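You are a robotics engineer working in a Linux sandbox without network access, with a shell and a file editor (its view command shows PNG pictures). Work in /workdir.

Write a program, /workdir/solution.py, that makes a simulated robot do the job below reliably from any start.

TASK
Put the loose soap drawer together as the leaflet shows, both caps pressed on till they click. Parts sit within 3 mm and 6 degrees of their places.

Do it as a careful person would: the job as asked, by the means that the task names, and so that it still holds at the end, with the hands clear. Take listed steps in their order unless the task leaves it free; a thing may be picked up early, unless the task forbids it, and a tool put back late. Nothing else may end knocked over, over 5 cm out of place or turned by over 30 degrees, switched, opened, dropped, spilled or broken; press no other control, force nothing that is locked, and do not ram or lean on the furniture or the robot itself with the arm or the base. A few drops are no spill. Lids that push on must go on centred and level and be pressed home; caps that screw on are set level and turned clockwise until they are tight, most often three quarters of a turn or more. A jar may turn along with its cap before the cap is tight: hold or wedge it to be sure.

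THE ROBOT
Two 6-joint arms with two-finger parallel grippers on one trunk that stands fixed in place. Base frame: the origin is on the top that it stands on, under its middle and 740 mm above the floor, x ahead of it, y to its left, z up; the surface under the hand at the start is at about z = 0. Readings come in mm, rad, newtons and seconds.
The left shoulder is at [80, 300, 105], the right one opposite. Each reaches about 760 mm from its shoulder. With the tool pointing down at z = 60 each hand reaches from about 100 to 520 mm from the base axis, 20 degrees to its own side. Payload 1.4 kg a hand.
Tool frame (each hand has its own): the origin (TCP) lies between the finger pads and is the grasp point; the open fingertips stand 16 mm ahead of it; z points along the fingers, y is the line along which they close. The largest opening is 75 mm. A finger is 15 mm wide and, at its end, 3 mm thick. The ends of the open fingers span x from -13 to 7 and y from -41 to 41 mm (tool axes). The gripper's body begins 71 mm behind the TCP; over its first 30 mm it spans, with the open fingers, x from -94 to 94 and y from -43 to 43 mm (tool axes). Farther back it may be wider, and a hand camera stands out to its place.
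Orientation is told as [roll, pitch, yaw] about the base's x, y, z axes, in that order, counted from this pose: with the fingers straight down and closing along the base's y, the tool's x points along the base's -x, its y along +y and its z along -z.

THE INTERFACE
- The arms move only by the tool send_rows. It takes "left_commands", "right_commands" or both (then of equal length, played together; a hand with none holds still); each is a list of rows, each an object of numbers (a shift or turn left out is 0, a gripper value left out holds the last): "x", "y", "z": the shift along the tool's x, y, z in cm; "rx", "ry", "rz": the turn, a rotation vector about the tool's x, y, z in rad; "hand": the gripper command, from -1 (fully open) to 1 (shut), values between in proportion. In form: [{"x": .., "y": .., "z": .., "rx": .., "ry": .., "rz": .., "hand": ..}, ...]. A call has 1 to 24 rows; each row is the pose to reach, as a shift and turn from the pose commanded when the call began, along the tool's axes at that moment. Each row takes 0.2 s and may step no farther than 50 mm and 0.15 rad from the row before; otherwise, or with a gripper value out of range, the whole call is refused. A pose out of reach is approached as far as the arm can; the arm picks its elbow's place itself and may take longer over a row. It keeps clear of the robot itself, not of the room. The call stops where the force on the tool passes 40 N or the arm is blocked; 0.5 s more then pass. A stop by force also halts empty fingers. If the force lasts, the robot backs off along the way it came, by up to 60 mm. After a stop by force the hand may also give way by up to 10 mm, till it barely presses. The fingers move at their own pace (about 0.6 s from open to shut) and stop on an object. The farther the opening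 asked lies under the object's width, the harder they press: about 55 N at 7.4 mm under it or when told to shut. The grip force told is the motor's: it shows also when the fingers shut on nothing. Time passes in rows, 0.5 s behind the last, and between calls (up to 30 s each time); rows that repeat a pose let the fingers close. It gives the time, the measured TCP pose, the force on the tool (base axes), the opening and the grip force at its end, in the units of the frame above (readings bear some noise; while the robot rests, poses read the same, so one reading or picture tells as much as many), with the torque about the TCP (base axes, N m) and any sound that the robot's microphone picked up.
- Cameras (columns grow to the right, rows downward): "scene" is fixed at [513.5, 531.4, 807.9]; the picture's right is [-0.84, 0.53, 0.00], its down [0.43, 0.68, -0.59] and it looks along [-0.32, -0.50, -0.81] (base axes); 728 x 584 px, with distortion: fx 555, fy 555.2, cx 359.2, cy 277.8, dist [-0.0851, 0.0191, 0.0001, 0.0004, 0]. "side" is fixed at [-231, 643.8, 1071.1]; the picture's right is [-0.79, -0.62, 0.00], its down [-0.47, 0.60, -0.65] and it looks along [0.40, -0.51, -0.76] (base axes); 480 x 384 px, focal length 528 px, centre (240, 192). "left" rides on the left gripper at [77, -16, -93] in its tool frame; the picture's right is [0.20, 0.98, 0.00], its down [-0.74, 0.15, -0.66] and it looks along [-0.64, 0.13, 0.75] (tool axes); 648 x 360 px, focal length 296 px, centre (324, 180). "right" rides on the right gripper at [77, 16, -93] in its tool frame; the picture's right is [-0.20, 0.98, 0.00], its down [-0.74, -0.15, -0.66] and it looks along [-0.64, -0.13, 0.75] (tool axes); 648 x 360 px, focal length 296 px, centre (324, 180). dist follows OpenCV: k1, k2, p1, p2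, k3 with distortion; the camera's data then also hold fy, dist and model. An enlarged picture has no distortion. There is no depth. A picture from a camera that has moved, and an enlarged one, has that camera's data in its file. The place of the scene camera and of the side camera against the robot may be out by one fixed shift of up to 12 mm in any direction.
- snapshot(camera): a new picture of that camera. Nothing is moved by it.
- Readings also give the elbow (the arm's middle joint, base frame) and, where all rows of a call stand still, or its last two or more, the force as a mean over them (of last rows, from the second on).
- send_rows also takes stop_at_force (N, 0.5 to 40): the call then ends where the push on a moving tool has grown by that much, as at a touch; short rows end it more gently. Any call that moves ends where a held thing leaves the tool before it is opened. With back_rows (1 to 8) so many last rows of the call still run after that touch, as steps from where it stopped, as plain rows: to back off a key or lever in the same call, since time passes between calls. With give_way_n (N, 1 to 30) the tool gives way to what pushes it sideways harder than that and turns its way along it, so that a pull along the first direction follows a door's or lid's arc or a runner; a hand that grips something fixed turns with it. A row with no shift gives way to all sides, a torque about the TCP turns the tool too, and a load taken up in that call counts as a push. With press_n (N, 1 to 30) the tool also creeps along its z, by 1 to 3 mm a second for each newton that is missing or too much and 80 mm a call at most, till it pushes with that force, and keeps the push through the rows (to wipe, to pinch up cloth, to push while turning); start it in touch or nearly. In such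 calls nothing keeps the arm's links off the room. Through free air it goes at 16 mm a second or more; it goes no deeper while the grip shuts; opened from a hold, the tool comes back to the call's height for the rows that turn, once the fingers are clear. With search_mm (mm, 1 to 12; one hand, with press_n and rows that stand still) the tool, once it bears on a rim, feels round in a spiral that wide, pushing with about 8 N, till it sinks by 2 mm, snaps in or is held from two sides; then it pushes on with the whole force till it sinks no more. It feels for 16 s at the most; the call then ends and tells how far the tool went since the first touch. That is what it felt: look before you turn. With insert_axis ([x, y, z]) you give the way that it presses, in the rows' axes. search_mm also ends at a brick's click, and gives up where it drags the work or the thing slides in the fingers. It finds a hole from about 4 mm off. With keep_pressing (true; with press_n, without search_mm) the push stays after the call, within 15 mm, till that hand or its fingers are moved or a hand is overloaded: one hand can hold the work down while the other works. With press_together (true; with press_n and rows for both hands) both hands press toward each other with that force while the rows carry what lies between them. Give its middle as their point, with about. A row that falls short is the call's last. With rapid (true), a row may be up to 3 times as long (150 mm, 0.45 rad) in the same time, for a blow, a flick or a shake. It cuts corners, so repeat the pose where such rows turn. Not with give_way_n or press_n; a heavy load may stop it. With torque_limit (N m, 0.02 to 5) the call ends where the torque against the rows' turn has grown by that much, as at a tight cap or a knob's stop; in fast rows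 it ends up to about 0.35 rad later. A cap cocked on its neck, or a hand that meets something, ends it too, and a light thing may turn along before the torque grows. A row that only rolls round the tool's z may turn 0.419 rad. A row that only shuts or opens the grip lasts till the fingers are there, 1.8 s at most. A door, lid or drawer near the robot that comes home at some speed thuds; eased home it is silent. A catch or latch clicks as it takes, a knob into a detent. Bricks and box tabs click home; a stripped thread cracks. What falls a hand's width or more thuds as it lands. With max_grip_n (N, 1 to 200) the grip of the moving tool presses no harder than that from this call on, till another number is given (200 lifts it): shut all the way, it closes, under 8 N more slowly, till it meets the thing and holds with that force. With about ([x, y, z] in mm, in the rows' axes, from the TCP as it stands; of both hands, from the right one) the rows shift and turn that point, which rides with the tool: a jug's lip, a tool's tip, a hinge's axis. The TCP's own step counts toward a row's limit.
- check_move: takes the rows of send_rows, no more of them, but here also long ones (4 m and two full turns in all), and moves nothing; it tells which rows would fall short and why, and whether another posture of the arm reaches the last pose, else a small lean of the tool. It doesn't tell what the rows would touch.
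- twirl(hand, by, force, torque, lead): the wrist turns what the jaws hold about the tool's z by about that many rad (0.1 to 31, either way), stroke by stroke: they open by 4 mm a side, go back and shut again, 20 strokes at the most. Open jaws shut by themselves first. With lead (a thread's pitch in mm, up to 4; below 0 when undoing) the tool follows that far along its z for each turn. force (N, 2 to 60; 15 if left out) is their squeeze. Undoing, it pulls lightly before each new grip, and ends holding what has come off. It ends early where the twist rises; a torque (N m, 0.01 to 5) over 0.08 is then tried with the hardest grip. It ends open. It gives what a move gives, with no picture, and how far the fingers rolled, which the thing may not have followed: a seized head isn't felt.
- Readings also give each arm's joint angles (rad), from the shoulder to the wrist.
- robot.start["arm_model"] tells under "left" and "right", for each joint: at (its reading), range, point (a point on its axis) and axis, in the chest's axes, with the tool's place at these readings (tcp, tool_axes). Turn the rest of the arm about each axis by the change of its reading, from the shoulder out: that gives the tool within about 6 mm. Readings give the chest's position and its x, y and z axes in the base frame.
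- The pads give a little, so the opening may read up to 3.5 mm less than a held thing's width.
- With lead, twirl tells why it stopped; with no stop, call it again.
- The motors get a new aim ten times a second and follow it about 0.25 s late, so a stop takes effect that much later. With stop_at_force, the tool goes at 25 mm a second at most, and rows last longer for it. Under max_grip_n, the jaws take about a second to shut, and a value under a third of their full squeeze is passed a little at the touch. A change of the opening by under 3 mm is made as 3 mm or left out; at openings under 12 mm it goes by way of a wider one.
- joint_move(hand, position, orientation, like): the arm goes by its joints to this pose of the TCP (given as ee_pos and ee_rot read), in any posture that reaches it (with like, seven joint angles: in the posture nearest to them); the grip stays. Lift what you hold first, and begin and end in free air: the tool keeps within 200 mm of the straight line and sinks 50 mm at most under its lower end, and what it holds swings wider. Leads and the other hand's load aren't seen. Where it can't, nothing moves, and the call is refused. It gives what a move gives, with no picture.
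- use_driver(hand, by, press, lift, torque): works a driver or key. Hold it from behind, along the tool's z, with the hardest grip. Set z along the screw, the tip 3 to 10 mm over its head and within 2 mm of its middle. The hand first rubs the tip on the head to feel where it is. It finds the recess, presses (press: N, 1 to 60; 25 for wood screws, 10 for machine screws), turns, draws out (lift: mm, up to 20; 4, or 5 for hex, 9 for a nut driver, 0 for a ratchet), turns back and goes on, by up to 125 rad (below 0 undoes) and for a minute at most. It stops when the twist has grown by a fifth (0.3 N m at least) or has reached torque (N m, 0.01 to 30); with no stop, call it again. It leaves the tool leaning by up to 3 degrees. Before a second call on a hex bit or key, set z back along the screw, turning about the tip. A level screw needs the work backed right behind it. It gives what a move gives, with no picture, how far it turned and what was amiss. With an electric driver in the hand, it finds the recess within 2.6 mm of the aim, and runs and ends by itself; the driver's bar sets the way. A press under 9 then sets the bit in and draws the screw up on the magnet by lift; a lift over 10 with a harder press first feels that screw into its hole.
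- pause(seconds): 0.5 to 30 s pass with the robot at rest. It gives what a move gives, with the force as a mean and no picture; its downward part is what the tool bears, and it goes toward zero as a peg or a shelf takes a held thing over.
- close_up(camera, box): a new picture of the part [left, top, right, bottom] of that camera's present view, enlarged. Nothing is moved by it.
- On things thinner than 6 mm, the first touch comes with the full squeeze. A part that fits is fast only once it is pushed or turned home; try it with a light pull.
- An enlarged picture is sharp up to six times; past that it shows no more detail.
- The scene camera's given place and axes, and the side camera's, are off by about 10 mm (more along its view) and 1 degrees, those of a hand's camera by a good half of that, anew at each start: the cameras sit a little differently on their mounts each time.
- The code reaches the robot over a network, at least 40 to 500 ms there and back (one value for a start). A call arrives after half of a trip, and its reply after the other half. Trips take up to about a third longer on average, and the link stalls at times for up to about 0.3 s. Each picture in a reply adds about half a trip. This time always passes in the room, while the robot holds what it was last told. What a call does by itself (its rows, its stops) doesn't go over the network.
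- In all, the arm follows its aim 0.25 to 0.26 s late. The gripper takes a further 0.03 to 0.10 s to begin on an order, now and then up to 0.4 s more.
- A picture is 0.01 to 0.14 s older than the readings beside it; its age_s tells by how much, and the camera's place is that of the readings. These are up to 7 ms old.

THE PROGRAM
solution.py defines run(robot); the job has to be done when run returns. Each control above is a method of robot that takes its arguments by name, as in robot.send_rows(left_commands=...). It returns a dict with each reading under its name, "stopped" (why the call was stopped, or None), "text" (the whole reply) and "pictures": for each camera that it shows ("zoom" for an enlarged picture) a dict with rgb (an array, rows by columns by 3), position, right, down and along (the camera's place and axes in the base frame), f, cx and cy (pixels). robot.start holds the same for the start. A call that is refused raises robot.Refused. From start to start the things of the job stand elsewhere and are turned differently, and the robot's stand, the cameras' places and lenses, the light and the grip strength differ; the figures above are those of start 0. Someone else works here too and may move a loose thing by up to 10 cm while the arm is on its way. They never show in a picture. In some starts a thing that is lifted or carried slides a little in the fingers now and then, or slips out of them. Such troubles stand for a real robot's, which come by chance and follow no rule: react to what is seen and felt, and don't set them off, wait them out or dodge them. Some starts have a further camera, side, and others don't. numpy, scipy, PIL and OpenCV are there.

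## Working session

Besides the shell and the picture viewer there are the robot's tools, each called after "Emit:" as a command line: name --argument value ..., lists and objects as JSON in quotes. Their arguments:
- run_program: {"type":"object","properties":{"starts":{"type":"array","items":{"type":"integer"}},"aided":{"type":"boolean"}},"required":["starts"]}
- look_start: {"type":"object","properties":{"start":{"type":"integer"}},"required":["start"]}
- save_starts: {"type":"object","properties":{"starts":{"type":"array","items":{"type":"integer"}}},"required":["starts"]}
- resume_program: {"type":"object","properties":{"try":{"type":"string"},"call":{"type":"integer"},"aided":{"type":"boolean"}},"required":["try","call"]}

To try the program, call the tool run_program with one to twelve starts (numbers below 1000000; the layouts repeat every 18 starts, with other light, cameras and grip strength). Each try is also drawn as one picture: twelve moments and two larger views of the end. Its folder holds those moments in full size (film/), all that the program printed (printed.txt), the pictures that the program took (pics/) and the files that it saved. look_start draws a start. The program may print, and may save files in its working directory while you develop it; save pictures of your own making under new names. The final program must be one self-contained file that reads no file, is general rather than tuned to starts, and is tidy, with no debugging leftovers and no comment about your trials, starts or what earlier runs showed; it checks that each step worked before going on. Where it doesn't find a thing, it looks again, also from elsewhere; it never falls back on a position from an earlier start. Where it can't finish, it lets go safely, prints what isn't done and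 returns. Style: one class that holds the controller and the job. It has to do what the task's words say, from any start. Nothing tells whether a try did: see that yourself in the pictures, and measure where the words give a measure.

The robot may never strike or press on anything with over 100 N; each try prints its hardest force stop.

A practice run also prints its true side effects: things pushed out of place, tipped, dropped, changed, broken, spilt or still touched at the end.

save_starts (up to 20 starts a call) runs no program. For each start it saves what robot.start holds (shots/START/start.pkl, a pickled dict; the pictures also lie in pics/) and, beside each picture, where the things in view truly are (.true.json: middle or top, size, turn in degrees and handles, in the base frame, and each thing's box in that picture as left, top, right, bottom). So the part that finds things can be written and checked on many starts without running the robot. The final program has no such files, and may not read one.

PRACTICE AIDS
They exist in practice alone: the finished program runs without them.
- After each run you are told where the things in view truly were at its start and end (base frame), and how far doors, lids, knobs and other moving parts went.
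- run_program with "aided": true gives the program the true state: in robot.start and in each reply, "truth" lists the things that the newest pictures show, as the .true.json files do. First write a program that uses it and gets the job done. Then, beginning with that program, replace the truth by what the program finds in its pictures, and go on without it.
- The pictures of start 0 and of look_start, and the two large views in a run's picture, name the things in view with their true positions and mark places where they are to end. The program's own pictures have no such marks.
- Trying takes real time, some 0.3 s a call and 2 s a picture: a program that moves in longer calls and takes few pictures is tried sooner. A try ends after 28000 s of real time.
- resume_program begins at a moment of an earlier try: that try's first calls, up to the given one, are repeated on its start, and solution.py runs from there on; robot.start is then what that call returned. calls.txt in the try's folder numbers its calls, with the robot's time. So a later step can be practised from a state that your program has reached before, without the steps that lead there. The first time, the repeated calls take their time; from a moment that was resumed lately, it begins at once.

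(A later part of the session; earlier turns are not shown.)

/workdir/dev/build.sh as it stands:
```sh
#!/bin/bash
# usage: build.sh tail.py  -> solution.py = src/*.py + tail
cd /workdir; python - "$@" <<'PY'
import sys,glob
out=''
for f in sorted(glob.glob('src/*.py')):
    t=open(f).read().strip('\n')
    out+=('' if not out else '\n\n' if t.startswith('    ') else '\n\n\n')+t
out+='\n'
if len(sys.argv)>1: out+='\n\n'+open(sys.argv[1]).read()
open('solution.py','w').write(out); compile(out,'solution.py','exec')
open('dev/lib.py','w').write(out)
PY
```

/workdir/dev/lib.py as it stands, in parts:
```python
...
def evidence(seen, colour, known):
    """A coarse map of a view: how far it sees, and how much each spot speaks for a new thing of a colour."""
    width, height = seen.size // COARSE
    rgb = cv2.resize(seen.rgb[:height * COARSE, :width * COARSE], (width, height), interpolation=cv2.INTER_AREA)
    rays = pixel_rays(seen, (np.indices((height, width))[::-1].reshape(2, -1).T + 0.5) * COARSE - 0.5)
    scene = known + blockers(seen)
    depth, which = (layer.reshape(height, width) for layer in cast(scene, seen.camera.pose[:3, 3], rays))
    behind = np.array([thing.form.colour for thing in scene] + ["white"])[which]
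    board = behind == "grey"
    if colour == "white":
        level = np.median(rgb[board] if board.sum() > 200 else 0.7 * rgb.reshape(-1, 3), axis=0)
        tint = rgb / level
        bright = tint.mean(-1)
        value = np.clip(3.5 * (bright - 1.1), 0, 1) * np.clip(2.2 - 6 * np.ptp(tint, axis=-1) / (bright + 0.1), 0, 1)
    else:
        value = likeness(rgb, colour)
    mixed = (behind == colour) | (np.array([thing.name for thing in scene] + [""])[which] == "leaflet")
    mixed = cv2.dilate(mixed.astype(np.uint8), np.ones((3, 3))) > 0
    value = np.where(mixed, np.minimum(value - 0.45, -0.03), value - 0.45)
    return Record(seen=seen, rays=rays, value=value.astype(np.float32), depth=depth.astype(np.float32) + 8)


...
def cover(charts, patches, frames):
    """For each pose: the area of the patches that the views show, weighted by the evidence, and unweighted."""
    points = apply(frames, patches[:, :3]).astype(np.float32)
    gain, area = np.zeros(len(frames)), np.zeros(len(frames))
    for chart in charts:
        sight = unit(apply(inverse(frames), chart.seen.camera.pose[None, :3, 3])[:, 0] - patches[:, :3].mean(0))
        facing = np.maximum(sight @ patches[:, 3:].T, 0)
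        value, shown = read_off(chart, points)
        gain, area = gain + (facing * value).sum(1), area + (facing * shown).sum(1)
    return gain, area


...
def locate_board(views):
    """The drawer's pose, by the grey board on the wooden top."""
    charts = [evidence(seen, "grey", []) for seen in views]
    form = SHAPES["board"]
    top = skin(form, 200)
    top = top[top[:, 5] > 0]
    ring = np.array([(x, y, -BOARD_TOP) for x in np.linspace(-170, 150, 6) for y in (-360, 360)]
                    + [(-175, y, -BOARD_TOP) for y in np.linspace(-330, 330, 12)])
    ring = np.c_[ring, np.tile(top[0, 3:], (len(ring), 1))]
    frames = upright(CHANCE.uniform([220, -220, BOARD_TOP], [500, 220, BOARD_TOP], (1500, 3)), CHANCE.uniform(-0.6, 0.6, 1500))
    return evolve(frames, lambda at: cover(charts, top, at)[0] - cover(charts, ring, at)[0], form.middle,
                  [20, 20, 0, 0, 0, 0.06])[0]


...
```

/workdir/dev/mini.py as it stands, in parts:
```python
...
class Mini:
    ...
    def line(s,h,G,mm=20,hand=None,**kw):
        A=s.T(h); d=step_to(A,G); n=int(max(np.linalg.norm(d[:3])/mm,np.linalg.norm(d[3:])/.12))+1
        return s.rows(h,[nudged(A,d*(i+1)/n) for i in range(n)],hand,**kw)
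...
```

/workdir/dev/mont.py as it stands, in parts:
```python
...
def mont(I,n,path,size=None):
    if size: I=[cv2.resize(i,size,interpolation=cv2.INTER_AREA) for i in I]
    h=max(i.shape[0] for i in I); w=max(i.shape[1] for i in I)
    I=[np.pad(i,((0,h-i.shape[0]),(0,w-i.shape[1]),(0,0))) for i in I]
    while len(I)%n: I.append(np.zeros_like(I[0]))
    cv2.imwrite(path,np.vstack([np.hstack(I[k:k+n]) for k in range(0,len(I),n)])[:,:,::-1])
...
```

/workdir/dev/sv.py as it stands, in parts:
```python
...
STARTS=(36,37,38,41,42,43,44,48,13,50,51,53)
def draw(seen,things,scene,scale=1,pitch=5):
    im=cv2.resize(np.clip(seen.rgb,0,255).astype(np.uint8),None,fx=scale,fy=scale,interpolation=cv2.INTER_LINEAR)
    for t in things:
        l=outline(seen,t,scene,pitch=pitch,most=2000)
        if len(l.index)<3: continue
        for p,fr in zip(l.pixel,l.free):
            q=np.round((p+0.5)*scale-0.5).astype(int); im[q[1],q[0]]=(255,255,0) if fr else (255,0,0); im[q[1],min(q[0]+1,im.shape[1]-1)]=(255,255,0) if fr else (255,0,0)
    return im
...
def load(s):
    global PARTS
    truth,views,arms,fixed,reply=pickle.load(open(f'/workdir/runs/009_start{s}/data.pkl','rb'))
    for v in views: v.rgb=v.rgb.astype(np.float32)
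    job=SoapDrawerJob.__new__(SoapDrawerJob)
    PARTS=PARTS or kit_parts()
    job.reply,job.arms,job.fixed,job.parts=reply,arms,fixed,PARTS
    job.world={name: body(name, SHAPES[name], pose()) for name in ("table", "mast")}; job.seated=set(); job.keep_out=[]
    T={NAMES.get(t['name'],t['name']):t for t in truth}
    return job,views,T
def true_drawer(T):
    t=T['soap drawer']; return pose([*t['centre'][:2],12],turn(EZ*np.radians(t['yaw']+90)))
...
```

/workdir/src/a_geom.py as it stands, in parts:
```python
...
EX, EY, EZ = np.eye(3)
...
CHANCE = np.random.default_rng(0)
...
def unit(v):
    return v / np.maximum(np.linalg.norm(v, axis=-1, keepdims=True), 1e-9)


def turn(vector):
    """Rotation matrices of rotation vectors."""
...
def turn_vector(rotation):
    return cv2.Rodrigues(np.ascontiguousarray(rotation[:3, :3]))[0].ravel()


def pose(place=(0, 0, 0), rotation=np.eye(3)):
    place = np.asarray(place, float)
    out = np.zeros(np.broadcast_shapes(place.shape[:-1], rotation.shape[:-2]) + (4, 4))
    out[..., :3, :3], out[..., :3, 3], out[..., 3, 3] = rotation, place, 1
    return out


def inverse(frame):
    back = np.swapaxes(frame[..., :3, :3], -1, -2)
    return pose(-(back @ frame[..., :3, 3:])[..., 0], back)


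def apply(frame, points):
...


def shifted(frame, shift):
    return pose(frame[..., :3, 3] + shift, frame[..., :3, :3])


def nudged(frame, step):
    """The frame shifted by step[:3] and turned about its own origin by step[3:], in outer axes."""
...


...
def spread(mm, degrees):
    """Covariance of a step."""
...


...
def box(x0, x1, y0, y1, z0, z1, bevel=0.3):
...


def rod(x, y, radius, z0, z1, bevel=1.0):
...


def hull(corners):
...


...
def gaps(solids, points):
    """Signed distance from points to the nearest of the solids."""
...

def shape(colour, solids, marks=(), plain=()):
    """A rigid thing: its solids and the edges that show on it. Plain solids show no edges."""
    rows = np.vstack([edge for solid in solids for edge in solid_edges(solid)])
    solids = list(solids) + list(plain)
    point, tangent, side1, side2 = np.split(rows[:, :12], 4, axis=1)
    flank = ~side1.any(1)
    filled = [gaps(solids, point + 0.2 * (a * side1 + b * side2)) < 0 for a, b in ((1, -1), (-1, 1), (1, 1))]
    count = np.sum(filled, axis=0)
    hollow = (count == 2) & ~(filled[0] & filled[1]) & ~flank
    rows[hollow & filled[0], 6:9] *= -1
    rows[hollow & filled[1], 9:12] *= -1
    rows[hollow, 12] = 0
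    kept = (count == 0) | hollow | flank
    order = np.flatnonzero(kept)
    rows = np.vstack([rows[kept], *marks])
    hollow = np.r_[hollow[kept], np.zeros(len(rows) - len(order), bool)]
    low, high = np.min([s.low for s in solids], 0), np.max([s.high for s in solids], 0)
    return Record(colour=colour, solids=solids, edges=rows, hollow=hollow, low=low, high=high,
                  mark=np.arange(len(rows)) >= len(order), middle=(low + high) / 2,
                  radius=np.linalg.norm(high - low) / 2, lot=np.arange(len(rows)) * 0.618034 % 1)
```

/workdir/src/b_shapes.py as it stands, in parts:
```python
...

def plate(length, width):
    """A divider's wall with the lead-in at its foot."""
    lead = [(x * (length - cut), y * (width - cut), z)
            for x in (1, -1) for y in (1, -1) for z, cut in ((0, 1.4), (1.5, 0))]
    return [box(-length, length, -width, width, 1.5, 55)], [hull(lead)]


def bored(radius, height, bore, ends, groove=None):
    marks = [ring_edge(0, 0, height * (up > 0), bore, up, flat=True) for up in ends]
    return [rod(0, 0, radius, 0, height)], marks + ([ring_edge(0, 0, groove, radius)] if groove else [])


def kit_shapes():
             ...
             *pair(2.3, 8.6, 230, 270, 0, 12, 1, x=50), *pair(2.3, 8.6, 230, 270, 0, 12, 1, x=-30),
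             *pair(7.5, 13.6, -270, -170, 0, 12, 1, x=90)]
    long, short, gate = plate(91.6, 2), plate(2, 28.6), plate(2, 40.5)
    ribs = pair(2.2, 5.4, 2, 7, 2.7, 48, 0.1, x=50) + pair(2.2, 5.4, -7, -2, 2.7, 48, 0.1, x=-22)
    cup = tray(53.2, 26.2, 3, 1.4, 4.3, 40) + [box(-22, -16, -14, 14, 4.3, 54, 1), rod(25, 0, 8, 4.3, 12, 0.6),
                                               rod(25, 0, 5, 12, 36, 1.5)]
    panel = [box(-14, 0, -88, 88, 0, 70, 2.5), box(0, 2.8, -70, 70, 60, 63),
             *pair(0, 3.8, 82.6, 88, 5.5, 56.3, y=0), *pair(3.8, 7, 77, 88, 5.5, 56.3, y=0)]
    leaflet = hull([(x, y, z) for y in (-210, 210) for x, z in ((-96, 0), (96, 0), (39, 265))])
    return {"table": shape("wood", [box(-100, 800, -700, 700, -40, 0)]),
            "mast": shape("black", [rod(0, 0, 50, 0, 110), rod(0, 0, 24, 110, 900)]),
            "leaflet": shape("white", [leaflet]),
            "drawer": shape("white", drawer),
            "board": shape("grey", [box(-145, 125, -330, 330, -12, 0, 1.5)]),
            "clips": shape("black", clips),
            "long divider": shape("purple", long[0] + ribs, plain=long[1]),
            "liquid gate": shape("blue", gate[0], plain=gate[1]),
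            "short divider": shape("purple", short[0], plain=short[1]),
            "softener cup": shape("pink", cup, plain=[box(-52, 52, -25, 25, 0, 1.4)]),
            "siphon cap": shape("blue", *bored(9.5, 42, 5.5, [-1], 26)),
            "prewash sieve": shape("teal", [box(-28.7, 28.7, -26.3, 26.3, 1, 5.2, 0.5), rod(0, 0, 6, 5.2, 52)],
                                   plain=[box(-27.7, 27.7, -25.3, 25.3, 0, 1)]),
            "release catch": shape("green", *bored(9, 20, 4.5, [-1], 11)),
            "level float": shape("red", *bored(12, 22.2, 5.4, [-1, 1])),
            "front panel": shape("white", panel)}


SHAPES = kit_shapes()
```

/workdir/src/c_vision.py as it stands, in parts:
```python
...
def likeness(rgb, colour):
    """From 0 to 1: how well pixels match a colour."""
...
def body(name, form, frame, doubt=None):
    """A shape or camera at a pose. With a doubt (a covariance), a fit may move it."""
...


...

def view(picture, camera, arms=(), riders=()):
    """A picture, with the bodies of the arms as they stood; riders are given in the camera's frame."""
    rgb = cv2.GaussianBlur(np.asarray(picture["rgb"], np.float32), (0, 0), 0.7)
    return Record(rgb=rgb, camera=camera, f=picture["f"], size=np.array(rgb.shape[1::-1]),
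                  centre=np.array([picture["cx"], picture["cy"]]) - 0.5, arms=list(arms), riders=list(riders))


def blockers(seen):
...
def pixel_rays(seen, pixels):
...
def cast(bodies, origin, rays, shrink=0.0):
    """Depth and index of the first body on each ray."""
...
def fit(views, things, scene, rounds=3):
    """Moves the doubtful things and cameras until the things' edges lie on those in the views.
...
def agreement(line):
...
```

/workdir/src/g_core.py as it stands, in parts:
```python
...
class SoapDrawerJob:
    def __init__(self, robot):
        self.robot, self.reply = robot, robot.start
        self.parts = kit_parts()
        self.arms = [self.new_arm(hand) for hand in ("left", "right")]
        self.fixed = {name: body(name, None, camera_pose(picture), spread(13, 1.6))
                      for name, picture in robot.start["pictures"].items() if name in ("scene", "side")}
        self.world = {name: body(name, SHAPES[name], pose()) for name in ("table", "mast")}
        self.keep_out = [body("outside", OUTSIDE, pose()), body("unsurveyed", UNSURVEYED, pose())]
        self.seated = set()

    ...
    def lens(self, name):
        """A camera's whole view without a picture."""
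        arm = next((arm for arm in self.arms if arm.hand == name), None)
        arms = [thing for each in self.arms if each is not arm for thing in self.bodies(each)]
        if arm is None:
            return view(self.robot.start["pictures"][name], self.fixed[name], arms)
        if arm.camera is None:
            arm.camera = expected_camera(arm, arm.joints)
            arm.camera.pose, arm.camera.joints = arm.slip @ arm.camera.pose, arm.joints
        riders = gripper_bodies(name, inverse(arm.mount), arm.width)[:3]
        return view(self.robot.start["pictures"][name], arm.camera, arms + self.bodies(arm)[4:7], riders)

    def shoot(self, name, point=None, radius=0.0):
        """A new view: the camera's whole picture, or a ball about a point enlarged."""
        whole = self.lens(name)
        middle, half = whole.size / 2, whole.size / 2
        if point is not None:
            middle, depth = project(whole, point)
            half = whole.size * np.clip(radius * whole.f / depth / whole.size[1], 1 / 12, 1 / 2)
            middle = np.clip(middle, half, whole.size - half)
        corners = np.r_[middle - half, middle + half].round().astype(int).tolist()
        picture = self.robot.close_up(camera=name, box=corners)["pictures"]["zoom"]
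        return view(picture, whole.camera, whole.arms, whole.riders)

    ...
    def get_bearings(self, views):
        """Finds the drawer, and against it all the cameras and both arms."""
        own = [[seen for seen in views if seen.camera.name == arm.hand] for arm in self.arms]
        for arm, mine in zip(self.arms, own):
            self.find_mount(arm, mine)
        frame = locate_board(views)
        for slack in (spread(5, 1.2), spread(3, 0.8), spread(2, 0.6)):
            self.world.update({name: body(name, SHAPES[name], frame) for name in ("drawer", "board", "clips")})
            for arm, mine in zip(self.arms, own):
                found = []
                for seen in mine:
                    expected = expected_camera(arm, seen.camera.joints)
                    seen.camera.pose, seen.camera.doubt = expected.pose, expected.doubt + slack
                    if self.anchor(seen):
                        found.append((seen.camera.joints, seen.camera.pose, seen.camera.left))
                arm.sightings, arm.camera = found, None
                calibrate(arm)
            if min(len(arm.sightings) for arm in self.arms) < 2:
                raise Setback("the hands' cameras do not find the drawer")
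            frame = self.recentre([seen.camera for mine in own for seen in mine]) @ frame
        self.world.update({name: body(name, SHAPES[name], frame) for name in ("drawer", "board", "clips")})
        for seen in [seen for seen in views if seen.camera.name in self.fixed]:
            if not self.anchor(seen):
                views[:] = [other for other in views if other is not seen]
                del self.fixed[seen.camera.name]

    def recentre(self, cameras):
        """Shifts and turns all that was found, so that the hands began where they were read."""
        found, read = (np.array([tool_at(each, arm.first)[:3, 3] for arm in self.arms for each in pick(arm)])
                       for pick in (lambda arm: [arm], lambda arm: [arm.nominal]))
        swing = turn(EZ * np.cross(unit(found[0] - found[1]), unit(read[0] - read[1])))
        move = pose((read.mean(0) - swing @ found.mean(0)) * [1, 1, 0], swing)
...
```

View /workdir/v/a.png

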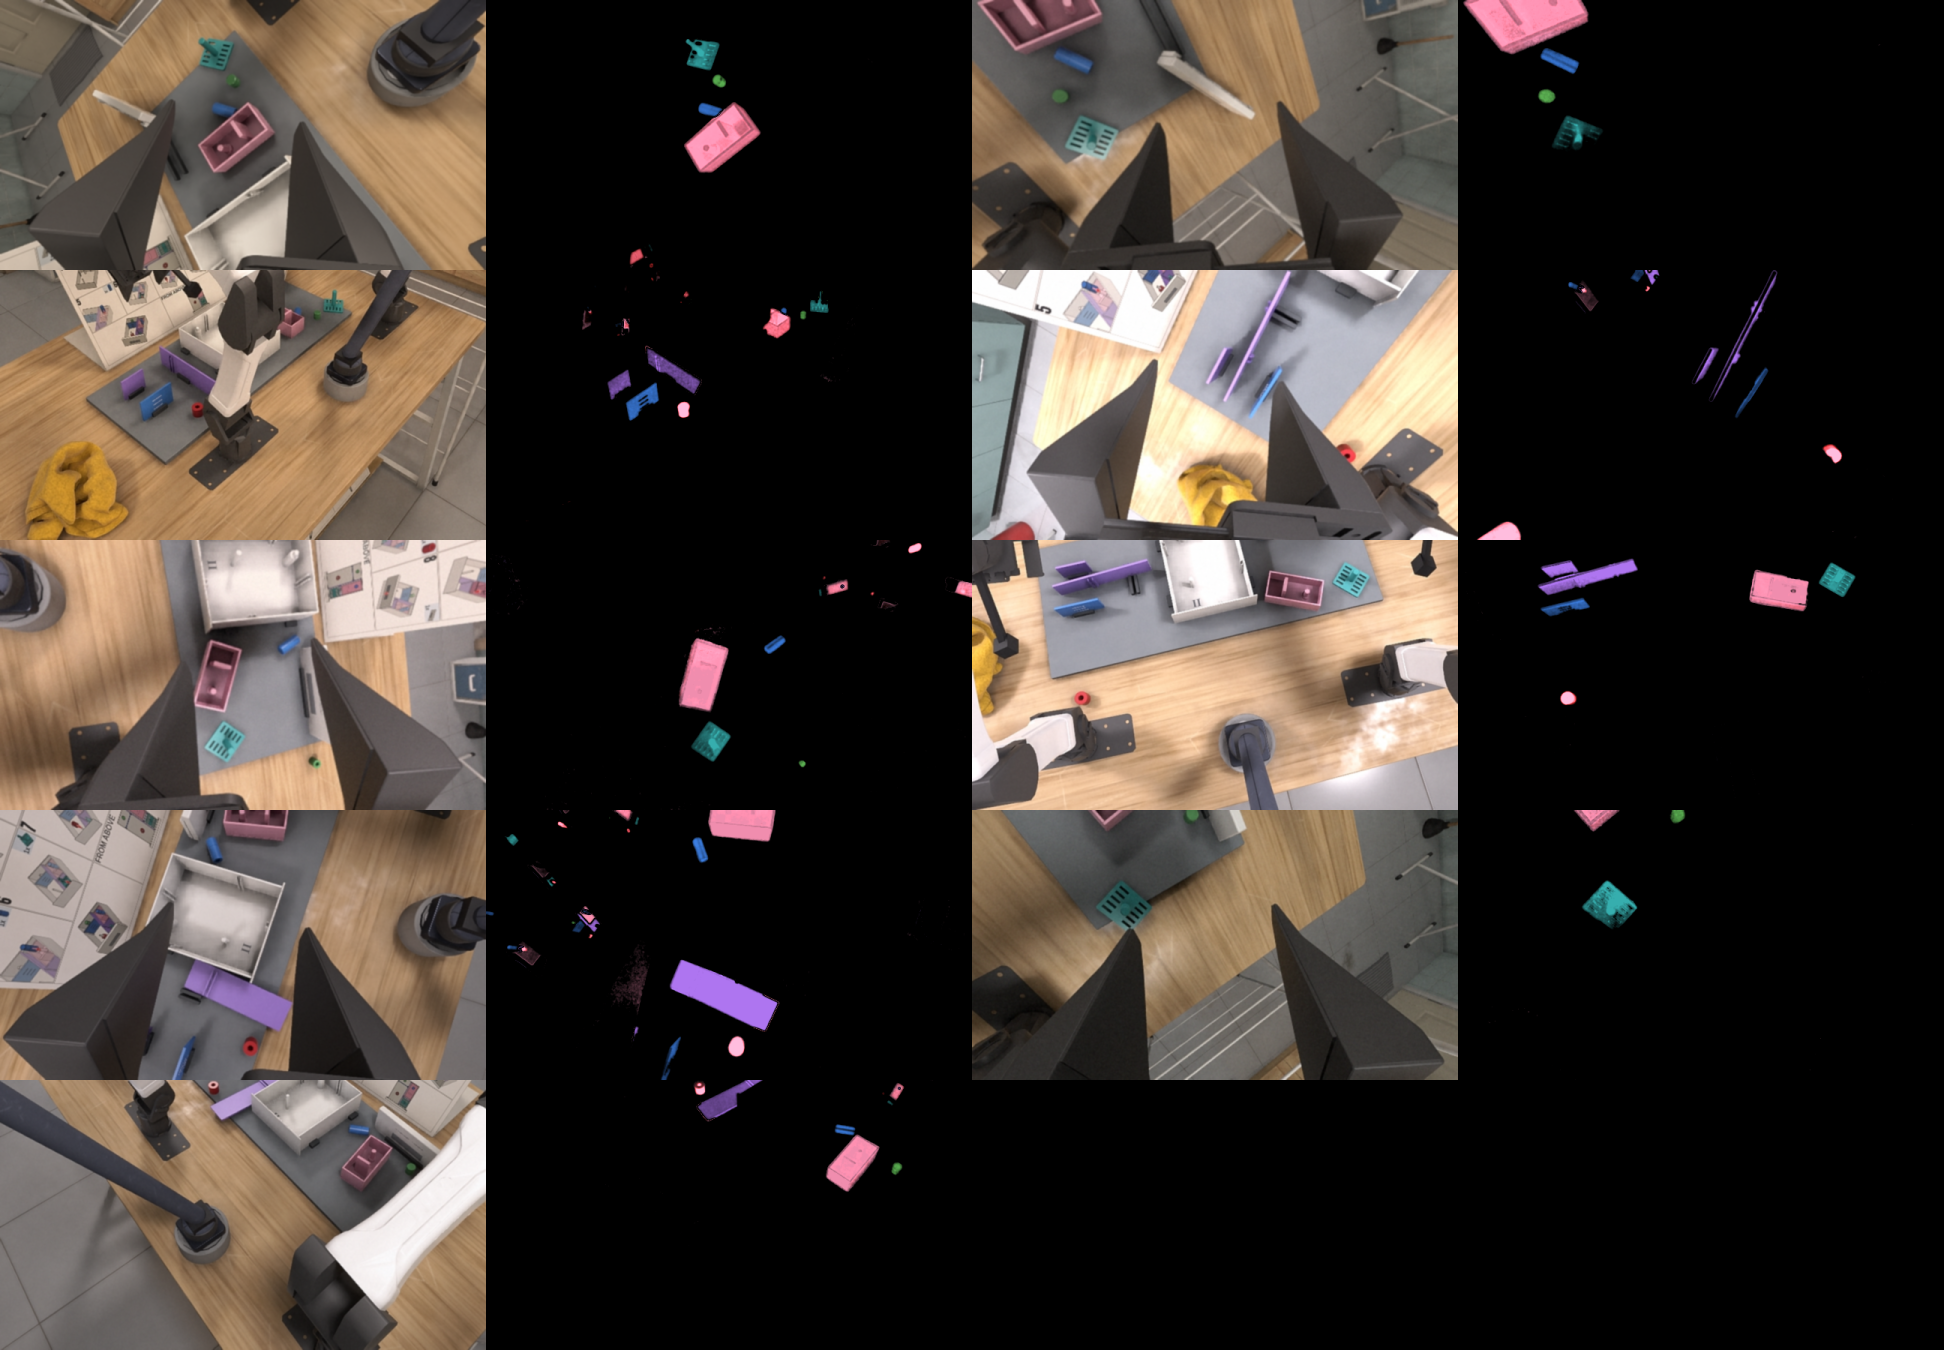

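```bash
cd /workdir && cat > src/e_search.py <<'E'
# ---------------------------------------------------------------- finding things by their colour

COARSE = 2
BOARD_TOP = 12.0
WORKPLACE = np.array([[20.0, -540.0, 0.0], [660.0, 540.0, 90.0]])
MISTAKEN = {"red": "pink", "pink": "red", "blue": "purple", "green": "teal"}


def skin(form, count=150):
    """Patches of a shape's bulk: places and outward normals as long as the patches' areas."""
    pitch = np.sqrt(sum(2 * (s.high - s.low) @ np.roll(s.high - s.low, 1) for s in form.bulk) / count)
    rows = []
    for solid in form.bulk:
        size, middle = solid.high - solid.low, (solid.high + solid.low) / 2
        for axis, side in np.ndindex(3, 2):
            across, out = [other for other in range(3) if other != axis], (2 * side - 1) * np.eye(3)[axis]
            cells = np.maximum((size[across] / pitch).round(), 2).astype(int)
            points = np.tile(middle + out * size / 2, (cells.prod(), 1))
            points[:, across] = solid.low[across] + (np.indices(cells).reshape(2, -1).T + 0.5) / cells * size[across]
            for _ in range(12):
                points -= out * np.maximum(gaps([solid], points), 0)[:, None]
            points = points[gaps([solid], points) < 0.5]
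            normals = np.tile(out, (len(points), 1))
            if solid.kind == "rod" and axis < 2:
                normals = unit((points - middle) * [1, 1, 0]) * np.pi / 4
            rows.append(np.c_[points, normals * (size[across] / cells).prod()])
    return np.vstack(rows)


def coarse_rays(seen):
    """A view in coarse pixels: their colours and their rays."""
    width, height = seen.size // COARSE
    rgb = cv2.resize(seen.rgb[:height * COARSE, :width * COARSE], (width, height), interpolation=cv2.INTER_AREA)
    return rgb, pixel_rays(seen, (np.indices((height, width))[::-1].reshape(2, -1).T + 0.5) * COARSE - 0.5)


def backdrop(seen, scene):
    """For each coarse pixel, the depth and the index of the first body of the scene."""
    shape_ = tuple(seen.size[::-1] // COARSE)
    rays = coarse_rays(seen)[1].reshape(shape_ + (3,))[::2, ::2]
    layers = cast(scene, seen.camera.pose[:3, 3], rays.reshape(-1, 3))
    return [layer.reshape(rays.shape[:2]).repeat(2, 0).repeat(2, 1)[:shape_[0], :shape_[1]] for layer in layers]


def grown(mask, size):
    return cv2.dilate(mask.astype(np.uint8), np.ones((size, size))) > 0


def white_balance(views, scene):
    """Gains for a camera's colours that make the drawer and its board neutral."""
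    found = [np.ones((1, 3))]
    for seen in views:
        bodies = scene + blockers(seen)
        neutral = np.array([thing.name in ("drawer", "board") for thing in bodies] + [False])[backdrop(seen, bodies)[1]]
        rgb = coarse_rays(seen)[0][~grown(~neutral, 5)]
        found.append(rgb[(rgb.max(1) < 245) & (rgb.min(1) > 50)])
    rgb = np.vstack(found)
    return (1 / np.median(rgb / rgb.mean(1, keepdims=True), axis=0)).astype(np.float32)


def evidence(seen, colour, known):
    """A coarse map of a view: how far it sees, and how much each spot speaks for a new thing of a colour."""
    rgb, rays = coarse_rays(seen)
    scene = known + blockers(seen)
    depth, which = backdrop(seen, scene)
    behind = np.array([thing.form.colour for thing in scene] + ["white"])[which]
    if colour == "white":
        board = behind == "grey"
        level = np.median(rgb[board]) if board.sum() > 400 else 0.7 * np.median(rgb)
        bright = rgb.mean(-1)
        value = np.clip(3.5 * (bright / level - 1.05), 0, 1) * np.clip(2.0 - 6 * np.ptp(rgb, axis=-1) / (bright + 10), 0, 1)
    else:
        value = likeness(rgb, colour)
    printed = np.array([thing.name == "leaflet" for thing in scene] + [False])[which]
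    mixed = grown((behind == colour) | (behind == MISTAKEN.get(colour, "")) | printed, 5) & bool(known)
    value = np.where(mixed, np.minimum(value - 0.4, -0.02), value - 0.4)
    depth = cv2.erode(np.minimum(depth, 1e5).astype(np.float32), np.ones((3, 3)))
    return Record(seen=seen, rays=rays, value=value.astype(np.float32), depth=depth + 10)


def read_off(chart, points):
    """The map's values at points, and how large it shows them."""
    eye = chart.seen.camera.pose.astype(np.float32)
    x, y, depth = np.moveaxis((points - eye[:3, 3]) @ eye[:3, :3], -1, 0)
    scale = np.float32(chart.seen.f / COARSE) / np.maximum(depth, 30)
    (left, top), (height, width) = ((chart.seen.centre + 0.5) / COARSE).tolist(), chart.value.shape
    column, row = (x * scale + left).astype(np.int32), (y * scale + top).astype(np.int32)
    shown = (column > 0) & (column < width) & (row > 0) & (row < height) & (depth > 30)
    at = (row * width + column) * shown
    size = (shown & (depth < chart.depth.ravel()[at])) * (300 / np.maximum(depth, 30)) ** 2
    return chart.value.ravel()[at] * size, size


def cover(charts, patches, frames):
    """For each pose: the area of the patches that the views show, weighted by the evidence, and unweighted."""
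    points, back = apply(frames, patches[:, :3]).astype(np.float32), inverse(frames)
    gain, area = np.zeros(frames.shape[:-2]), np.zeros(frames.shape[:-2])
    for chart in charts:
        sight = unit(apply(back, chart.seen.camera.pose[None, :3, 3])[..., 0, :] - patches[:, :3].mean(0))
        facing = np.maximum(sight @ patches[:, 3:].T, 0)
        value, size = read_off(chart, points)
        gain, area = gain + (facing * value).sum(-1), area + (facing * size).sum(-1)
    return gain, area


def evolve(seeds, judge, middle, scatter, laps=14):
    """For each seed, the best pose found by varying it, with turns about a point of its own."""
    frames = (seeds @ pose(middle))[:, None].repeat(3, 1)
    scores, rows = judge(frames @ pose(-middle)), np.arange(len(seeds))[:, None]
    for lap in range(laps):
        steps = CHANCE.normal(size=(len(seeds), 36, 6)) * np.asarray(scatter)[..., None, :] * 0.84 ** lap
        young = nudged(frames.repeat(12, 1), steps * (CHANCE.random(steps.shape) < 0.6))
        frames, scores = np.concatenate([frames, young], 1), np.c_[scores, judge(young @ pose(-middle))]
        best = np.argsort(-scores, axis=1)[:, :3]
        frames, scores = frames[rows, best], scores[rows, best]
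    order = np.argsort(-scores[:, 0])
    return frames[order, 0] @ pose(-middle), scores[order, 0]


def upright(places, yaws):
    return pose(places, turn(np.multiply.outer(yaws, EZ)))


def stand(judge, form, frames):
    """The best pose of an upright thing, sought from the given ones."""
    seeds = frames[np.argsort(-judge(frames))[:6]]
    return evolve(seeds, judge, form.middle, [20, 20, 0, 0, 0, 0.06])[0][0]


def locate_board(views):
    """The drawer's pose, by the grey board on the wooden top."""
    charts, form = [evidence(seen, "grey", []) for seen in views], SHAPES["board"]
    top = skin(form, 200)
    top = top[top[:, 5] > 0]
    ring = np.array([(x, y, -BOARD_TOP) for x in np.linspace(-170, 150, 6) for y in (-360, 360)]
                    + [(-175, y, -BOARD_TOP) for y in np.linspace(-330, 330, 12)])
    ring = np.c_[ring, np.tile(top[0, 3:], (len(ring), 1))]
    frames = upright(CHANCE.uniform([200, -250, BOARD_TOP], [520, 250, BOARD_TOP], (1500, 3)), CHANCE.uniform(-0.6, 0.6, 1500))
    return stand(lambda at: cover(charts, top, at)[0] - cover(charts, ring, at)[0], form, frames)


def locate_leaflet(views, known, drawer):
    """The leaflet stands behind the board."""
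    charts, form = [evidence(seen, "white", known) for seen in views], SHAPES["leaflet"]
    for chart in charts:
        chart.value = likeness(coarse_rays(chart.seen)[0], "white") - np.float32(0.55)
    places = CHANCE.uniform([215, -250, -BOARD_TOP], [380, 250, -BOARD_TOP], (500, 3))
    patches = skin(form, 300)
    return stand(lambda at: cover(charts, patches, at)[0], form, drawer @ upright(places, CHANCE.uniform(-0.3, 0.3, 500)))


def distinct(frames, form, most, apart, angle):
    """Indices of the first poses whose bulk differs from that of all before them."""
    size = (form.high - form.low) ** 2
    middles, masses = apply(frames, form.middle[None])[:, 0], frames[:, :3, :3] * size @ np.swapaxes(frames[:, :3, :3], 1, 2)
    marks = np.c_[middles / apart, masses.reshape(-1, 9) / (np.ptp(size) * angle), frames[:, 2, 2] ** 2 / 0.7]
    kept, free = [], np.ones(len(frames), bool)
    while free.any() and len(kept) < most:
        kept.append(int(free.argmax()))
        free &= np.linalg.norm(marks - marks[kept[-1]], axis=1) > 1
    return kept


def locate(views, form, known):
    """Distinct poses of a loose part that cover most of its colour in the views, the best first."""
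    charts = [evidence(seen, form.colour, known) for seen in views]
    spots = [np.zeros((0, 3))]
    for chart in charts:
        rays, eye = chart.rays[chart.value.ravel() > 0.1], chart.seen.camera.pose[:3, 3]
        rays = CHANCE.permutation(rays[rays[:, 2] < -0.05])[:500, None]
        heights = CHANCE.uniform(*WORKPLACE[:, 2], (len(rays), 12, 1))
        spots.append((eye + rays * (heights - eye[2]) / rays[..., 2:]).reshape(-1, 3))
    spots = np.vstack(spots)
    spots = spots[((spots >= WORKPLACE[0]) & (spots <= WORKPLACE[1])).all(1)].astype(np.float32)
    votes = sum(np.sign(value) * np.minimum(np.abs(value), 0.5) for value, _ in (read_off(chart, spots) for chart in charts))
    spots, votes = spots[votes > 0.05], votes[votes > 0.05].astype(float) ** 2
    if len(spots) < 3:
        return np.zeros((0, 4, 4))
    count = 2000
    faces = turn(np.pi / 2 * np.array([0 * EX, 0 * EX, 0 * EX, EX, -EX, EY, -EY, 2 * EX]))
    lean = turn(CHANCE.normal(size=(count, 3)) * (CHANCE.random((count, 1)) < 0.15) * 0.6)
    frames = upright(spots[CHANCE.choice(len(spots), count, p=votes / votes.sum())], CHANCE.uniform(-np.pi, np.pi, count))
    frames = frames @ pose(rotation=lean @ CHANCE.choice(faces, count)) @ pose(-form.middle)
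    patches = skin(form)
    area = np.linalg.norm(patches[:, 3:], axis=1).sum()

    def foot(at):
        return apply(at, patches[:, :3])[..., 2].min(-1)

    def judge(at):
        low = foot(at)
        return cover(charts, patches, at)[0] - 0.004 * area * (np.maximum(low - 20, 0) + np.maximum(-low, 0))

    frames = shifted(frames, EZ * (np.clip(foot(frames), 0, 60) - foot(frames))[:, None])
    frames = frames[np.argsort(-judge(frames))]
    seeds = frames[distinct(frames, form, 10, form.radius + 10, 0.9)]
    scatter = np.r_[[2 + form.radius / 8] * 3, [0.22] * 3]
    frames = evolve(seeds, judge, form.middle, scatter * [1, 1, 1, 0, 0, 1], 8)[0]
    frames, scores = evolve(frames[:6], judge, form.middle, 0.7 * scatter)
    frames = frames[(scores > 0.6 * scores[0]) & (scores > 0.1 * cover(charts, patches, frames)[1]) & (scores > 0.01 * area)]
    return frames[distinct(frames, form, 4, 5, 0.2)]


def merit(lines, thing):
    """How much the samples of a thing's outline speak for its pose."""
    return sum((agreement(line) - 0.45).sum() for line in lines if line.thing is thing)


def identify(item, views, known, frames):
    """The part at the best of the poses, or of their lookalikes, with its edges fitted to the views."""
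    still = [Record(**{**vars(seen), "camera": body("", None, seen.camera.pose)}) for seen in views]

    def fitted(frame, doubt):
        thing = body(item.name, item.form, frame, doubt)
        thing.merit = merit(fit(still, [thing], known + [thing]), thing) + 3 * max(thing.pose[2, 2], 0) ** 8
        return thing

    best = max((fitted(frame, spread(3, 6)) for frame in frames), key=lambda thing: thing.merit)
    best, *rest = sorted((fitted(best.pose @ flip, spread(1.5, 3)) for flip in item.lookalikes), key=lambda thing: -thing.merit)
    best.lead = best.merit - rest[0].merit if rest else np.inf
    return best
E
python - <<'E'
import re
p='/workdir/src/a_geom.py'; t=open(p).read()
t=t.replace('''def shape(colour, solids, marks=(), plain=()):
    """A rigid thing: its solids and the edges that show on it. Plain solids show no edges."""''','''def shape(colour, solids, marks=(), plain=(), bulk=None):
    """A rigid thing: its solids and the edges that show on it. Plain solids show no edges.
    The bulk is a rough stand-in for the solids."""''')
t=t.replace("return Record(colour=colour, solids=solids, edges=rows,","return Record(colour=colour, solids=solids, bulk=bulk or solids, edges=rows,")
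open(p,'w').write(t)
p='/workdir/src/b_shapes.py'; t=open(p).read()
a=t.index('def plate'); b=t.index('def bored')
t=t[:a]+'''def plate(length, width):
    """A divider's wall with the lead-in at its foot."""
    return [hull([(x * (length - cut), y * (width - cut), z)
                  for x in (1, -1) for y in (1, -1) for z, cut in ((0, 1.4), (1.5, 0), (55, 0))])]


'''+t[b:]
t=t.replace('shape("purple", long[0] + ribs, plain=long[1])','shape("purple", long + ribs, bulk=long)').replace('shape("blue", gate[0], plain=gate[1])','shape("blue", gate)').replace('shape("purple", short[0], plain=short[1])','shape("purple", short)')
t=t.replace('shape("pink", cup, plain=[box(-52, 52, -25, 25, 0, 1.4)])','''shape("pink", cup, plain=[box(-52, 52, -25, 25, 0, 1.4)],
                                  bulk=[box(-53.2, 53.2, -26.2, 26.2, 0, 40)])''')
t=t.replace('''plain=[box(-27.7, 27.7, -25.3, 25.3, 0, 1)]),''','''plain=[box(-27.7, 27.7, -25.3, 25.3, 0, 1)], bulk=sieve),''').replace('shape("teal", [box(-28.7, 28.7, -26.3, 26.3, 1, 5.2, 0.5), rod(0, 0, 6, 5.2, 52)],\n                                   plain','shape("teal", sieve, plain')
t=t.replace("    leaflet = hull(","    sieve = [box(-28.7, 28.7, -26.3, 26.3, 1, 5.2, 0.5), rod(0, 0, 6, 5.2, 52)]\n    leaflet = hull(")
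t=t.replace('shape("white", panel)}','shape("white", panel, bulk=panel[:1])}')
open(p,'w').write(t)
p='/workdir/src/c_vision.py'; t=open(p).read()
t=t.replace('''def view(picture, camera, arms=(), riders=()):''','''def view(picture, gains, camera, arms=(), riders=()):''').replace('np.asarray(picture["rgb"], np.float32), (0, 0), 0.7)','np.asarray(picture["rgb"], np.float32), (0, 0), 0.7) * gains')
open(p,'w').write(t)
p='/workdir/src/g_core.py'; t=open(p).read()
t=t.replace('view(self.robot.start["pictures"][name], self.fixed','view(self.robot.start["pictures"][name], self.gains[name], self.fixed').replace('view(self.robot.start["pictures"][name], arm.camera','view(self.robot.start["pictures"][name], self.gains[name], arm.camera').replace("view(picture, whole.camera","view(picture, self.gains[name], whole.camera")
t=t.replace('''        self.world = {name''','''        self.gains = {name: np.ones(3, np.float32) for name in robot.start["pictures"]}
        self.world = {name''',1)
t=t.replace('''                del self.fixed[seen.camera.name]
''','''                del self.fixed[seen.camera.name]
        for name in self.gains:
            mine = [seen for seen in views if seen.camera.name == name]
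            self.gains[name] = white_balance(mine, self.scene())
            for seen in mine:
                seen.rgb = seen.rgb * self.gains[name]
''')
open(p,'w').write(t)
E
sed -i "s/job.keep_out=\[\]/job.keep_out=[]; job.gains={n:np.ones(3,np.float32) for n in ('left','right','scene','side')}/" dev/sv.py
cat > dev/sv2.py <<'E'
from sv import *
import os
def prepared(s):
    job,views,T=load(s); job.get_bearings(views); return job,views,T
if __name__=='__main__':
  I=[]
  for s in map(int,sys.argv[1:] or STARTS):
    job,views,T=prepared(s); D=job.world['drawer'].pose; G=true_drawer(T)@inverse(D); P={p.name:p for p in job.parts}
    t0=time.time(); L=locate_leaflet(views,job.scene(),D); job.world['leaflet']=lf=body('leaflet',SHAPES['leaflet'],L)
    t=T['leaflet']; LL=G@L; print(s,'leaflet',(apply(LL,SHAPES['leaflet'].middle[None])[0]-t['centre']),np.degrees(turn_vector(LL))[2]-t['yaw']-90,round(time.time()-t0,1),job.gains['left'])
    for n in ['long divider','softener cup','front panel','liquid gate','short divider','prewash sieve','siphon cap','level float','release catch']:
        t0=time.time(); fr=locate(views,SHAPES[n],job.scene()); t1=time.time()
        if not len(fr): print('   ',n,'NOT FOUND'); continue
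        b=job.world[n]=identify(P[n],views,job.scene(),fr); F=G@b.pose; t=T.get(n)
        if t: print('   ',n[:10].ljust(10),(apply(F,b.form.middle[None])[0]-t['centre']).round(),'tilt',round(np.degrees(np.arccos(F[2,2]))),t['tilt'],round(b.score,2),b.count,'lead',round(b.lead,1),len(fr),round(t1-t0,1),round(time.time()-t1,1))
    mont([draw(v,[b for n,b in job.world.items() if n not in('table','mast','drawer','board','clips')],job.scene(),pitch=3) for v in views],3,f'/workdir/v/b{s}.png')
E
dev/build.sh && cd dev && (python sv2.py 36 37 38 > o1.txt & python sv2.py 41 43 13 > o2.txt; wait; cat o1.txt o2.txt)
```

```text
36 leaflet [-7.64 12.2  -0.5 ] -3.3406848030222704 0.6 [1.   1.02 0.99]
    long divid [-1. -1.  1.] tilt 82 85 0.67 360 lead 53.4 3 0.7 0.6
    softener c [ 2. -1.  0.] tilt 0 0 0.83 733 lead 83.8 3 0.7 0.9
    front pane [-197. -346.   37.] tilt 137 0 0.3 107 lead 3.5 4 0.9 0.5
    liquid gat [-2. -1. -3.] tilt 5 0 0.63 206 lead 40.4 1 0.9 0.2
    short divi [-1.  1. -4.] tilt 1 0 0.64 194 lead 4.3 3 0.8 0.5
    prewash si [ 3. -2. -1.] tilt 1 0 0.76 207 lead 21.1 4 0.9 0.3
    siphon cap [1. 1. 1.] tilt 90 90 0.72 259 lead 0.3 4 0.6 0.6
    level floa [-1. -1. -0.] tilt 179 0 0.86 148 lead inf 4 0.6 0.3
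    release ca [-0.  1.  4.] tilt 2 0 0.68 78 lead 8.7 4 0.6 0.3
37 leaflet [-2.35  8.2  -0.5 ] -0.8287852057691367 0.5 [0.97 1.   1.04]
    long divid [-1. -0.  1.] tilt 0 0 0.82 355 lead 61.7 4 1.0 0.6
    softener c [ 1. -1.  1.] tilt 0 0 0.82 590 lead 59.8 4 0.6 0.9
    front pane [1. 1. 1.] tilt 9 8 0.83 342 lead 25.0 4 0.7 0.5
    liquid gat [ -1.  -1. -10.] tilt 1 0 0.48 134 lead 24.9 1 0.8 0.2
    short divi [-1. -0.  0.] tilt 1 0 0.71 200 lead 8.2 2 0.6 0.5
    prewash si [ 2. -3.  1.] tilt 7 0 0.67 264 lead 28.8 4 0.7 0.3
    siphon cap [ 1. -0.  1.] tilt 86 90 0.72 125 lead 10.1 4 0.6 0.5
    level floa [-1. -1.  1.] tilt 2 0 0.86 155 lead inf 4 0.7 0.3
    release ca [ 1. -1. -0.] tilt 3 0 0.75 102 lead 6.9 4 0.7 0.4
38 leaflet [-1.27  0.08 -0.5 ] 0.49976208294765456 0.4 [1.01 1.01 0.98]
    long divid [0. 0. 0.] tilt 0 0 0.85 338 lead 60.4 2 0.8 0.5
    softener c [ 0. -0. -0.] tilt 0 0 0.84 485 lead 46.9 4 0.5 0.8
    front pane [-169.   15.   -7.] tilt 136 0 0.36 231 lead 12.1 4 0.9 0.6
    liquid gat [ 0.  1. -0.] tilt 0 0 0.71 208 lead 45.6 1 0.8 0.2
    short divi [-0.  0.  1.] tilt 2 0 0.73 168 lead 12.1 3 0.7 0.4
    prewash si [ 1. -0. -1.] tilt 0 0 0.78 148 lead 13.2 4 0.8 0.3
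    siphon cap [-0.  1. -0.] tilt 89 90 0.65 154 lead 0.6 4 0.8 0.4
    level floa [-1.  0.  0.] tilt 1 0 0.83 185 lead inf 4 0.6 0.3
    release catch NOT FOUND
41 leaflet [ 1.88 -1.2  -0.5 ] 0.5111429348869763 0.6 [1.07 1.   0.94]
    long divid [-1. -0.  0.] tilt 0 0 0.79 276 lead 60.0 4 0.7 0.7
    softener c [-1. -0. -0.] tilt 0 0 0.82 571 lead 58.0 4 0.6 0.9
    front pane [-1. -0. -0.] tilt 1 0 0.94 220 lead 18.4 4 0.8 0.8
    liquid gat [-0. -0. -2.] tilt 0 0 0.68 211 lead 36.0 1 0.9 0.2
    short divi [ 0.  0. -0.] tilt 1 0 0.76 228 lead 11.5 2 0.6 0.3
    prewash si [-0. -1. -1.] tilt 0 0 0.73 328 lead 4.0 4 0.6 0.3
    siphon cap [ 0. -0. -1.] tilt 90 90 0.68 142 lead 1.5 3 0.8 0.4
    level floa [ 1. -0.  0.] tilt 1 0 0.88 161 lead inf 4 0.8 0.2
    release ca [ 1. -1. -2.] tilt 122 0 0.56 100 lead 2.6 4 0.8 0.5
43 leaflet [-5.56  8.6  -0.5 ] -4.685682036428872 0.6 [1.05 1.01 0.95]
    long divid [-5. -5.  8.] tilt 134 108 0.48 393 lead 20.6 3 0.9 0.7
    softener c [ 1. -2. -0.] tilt 0 0 0.79 302 lead 17.5 4 0.7 0.7
    front pane [ 3. -1. -1.] tilt 1 0 0.97 199 lead 17.2 4 0.8 0.5
    liquid gat [-1. -0. -0.] tilt 1 0 0.69 179 lead 32.8 4 0.8 0.4
    short divi [-1.  1.  2.] tilt 2 0 0.74 168 lead 16.6 3 0.7 0.5
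    prewash si [ 3. -1.  2.] tilt 3 0 0.81 134 lead 14.6 4 0.9 0.4
    siphon cap [ 2. -3. -2.] tilt 80 90 0.76 121 lead 1.0 4 0.6 0.4
    level floa [-1. -1.  1.] tilt 1 0 0.85 188 lead inf 4 0.5 0.3
    release ca [1. 1. 1.] tilt 88 90 0.55 49 lead 2.4 4 0.7 0.3
13 leaflet [-2.63 10.96 -0.5 ] -0.1008937131344112 0.4 [1.02 1.02 0.96]
    long divid [-3. -1. -1.] tilt 3 0 0.59 340 lead 29.0 3 0.7 0.5
    softener c [ 1. -1.  1.] tilt 0 0 0.81 525 lead 40.9 4 0.6 0.8
    front pane [ 1.  1. -0.] tilt 1 0 0.83 241 lead 18.0 4 0.8 0.5
    liquid gate NOT FOUND
    short divi [-3. -0. -2.] tilt 5 0 0.66 206 lead 11.9 4 0.7 0.5
    prewash si [ 2. -1. -0.] tilt 1 0 0.7 236 lead 26.3 4 0.7 0.3
    siphon cap [0. 0. 0.] tilt 90 90 0.61 110 lead 2.5 4 0.5 0.5
    level floa [-2. -1.  1.] tilt 2 0 0.86 142 lead inf 4 0.7 0.3
    release catch NOT FOUND
```

```bash
cd /workdir/dev && cat > c2.py <<'E'
from sv2 import *
I=[]
for s,c in ((36,'white'),(38,'white'),(13,'blue')):
    job,views,T=prepared(s); job.world['leaflet']=body('leaflet',SHAPES['leaflet'],locate_leaflet(views,job.scene(),job.world['drawer'].pose))
    for v in views:
        ch=evidence(v,c,job.scene()); rgb=np.clip(coarse_rays(v)[0],0,255)*0.6
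        rgb[...,1]+=np.maximum(ch.value,0)*250; rgb[...,0]+=(np.abs(ch.value+0.02)<1e-4)*50
        I.append(np.clip(rgb,0,255).astype(np.uint8))
mont(I,4,'../v/a.png',size=(364,210))
E
python c2.py
```

```text
(no output)
```

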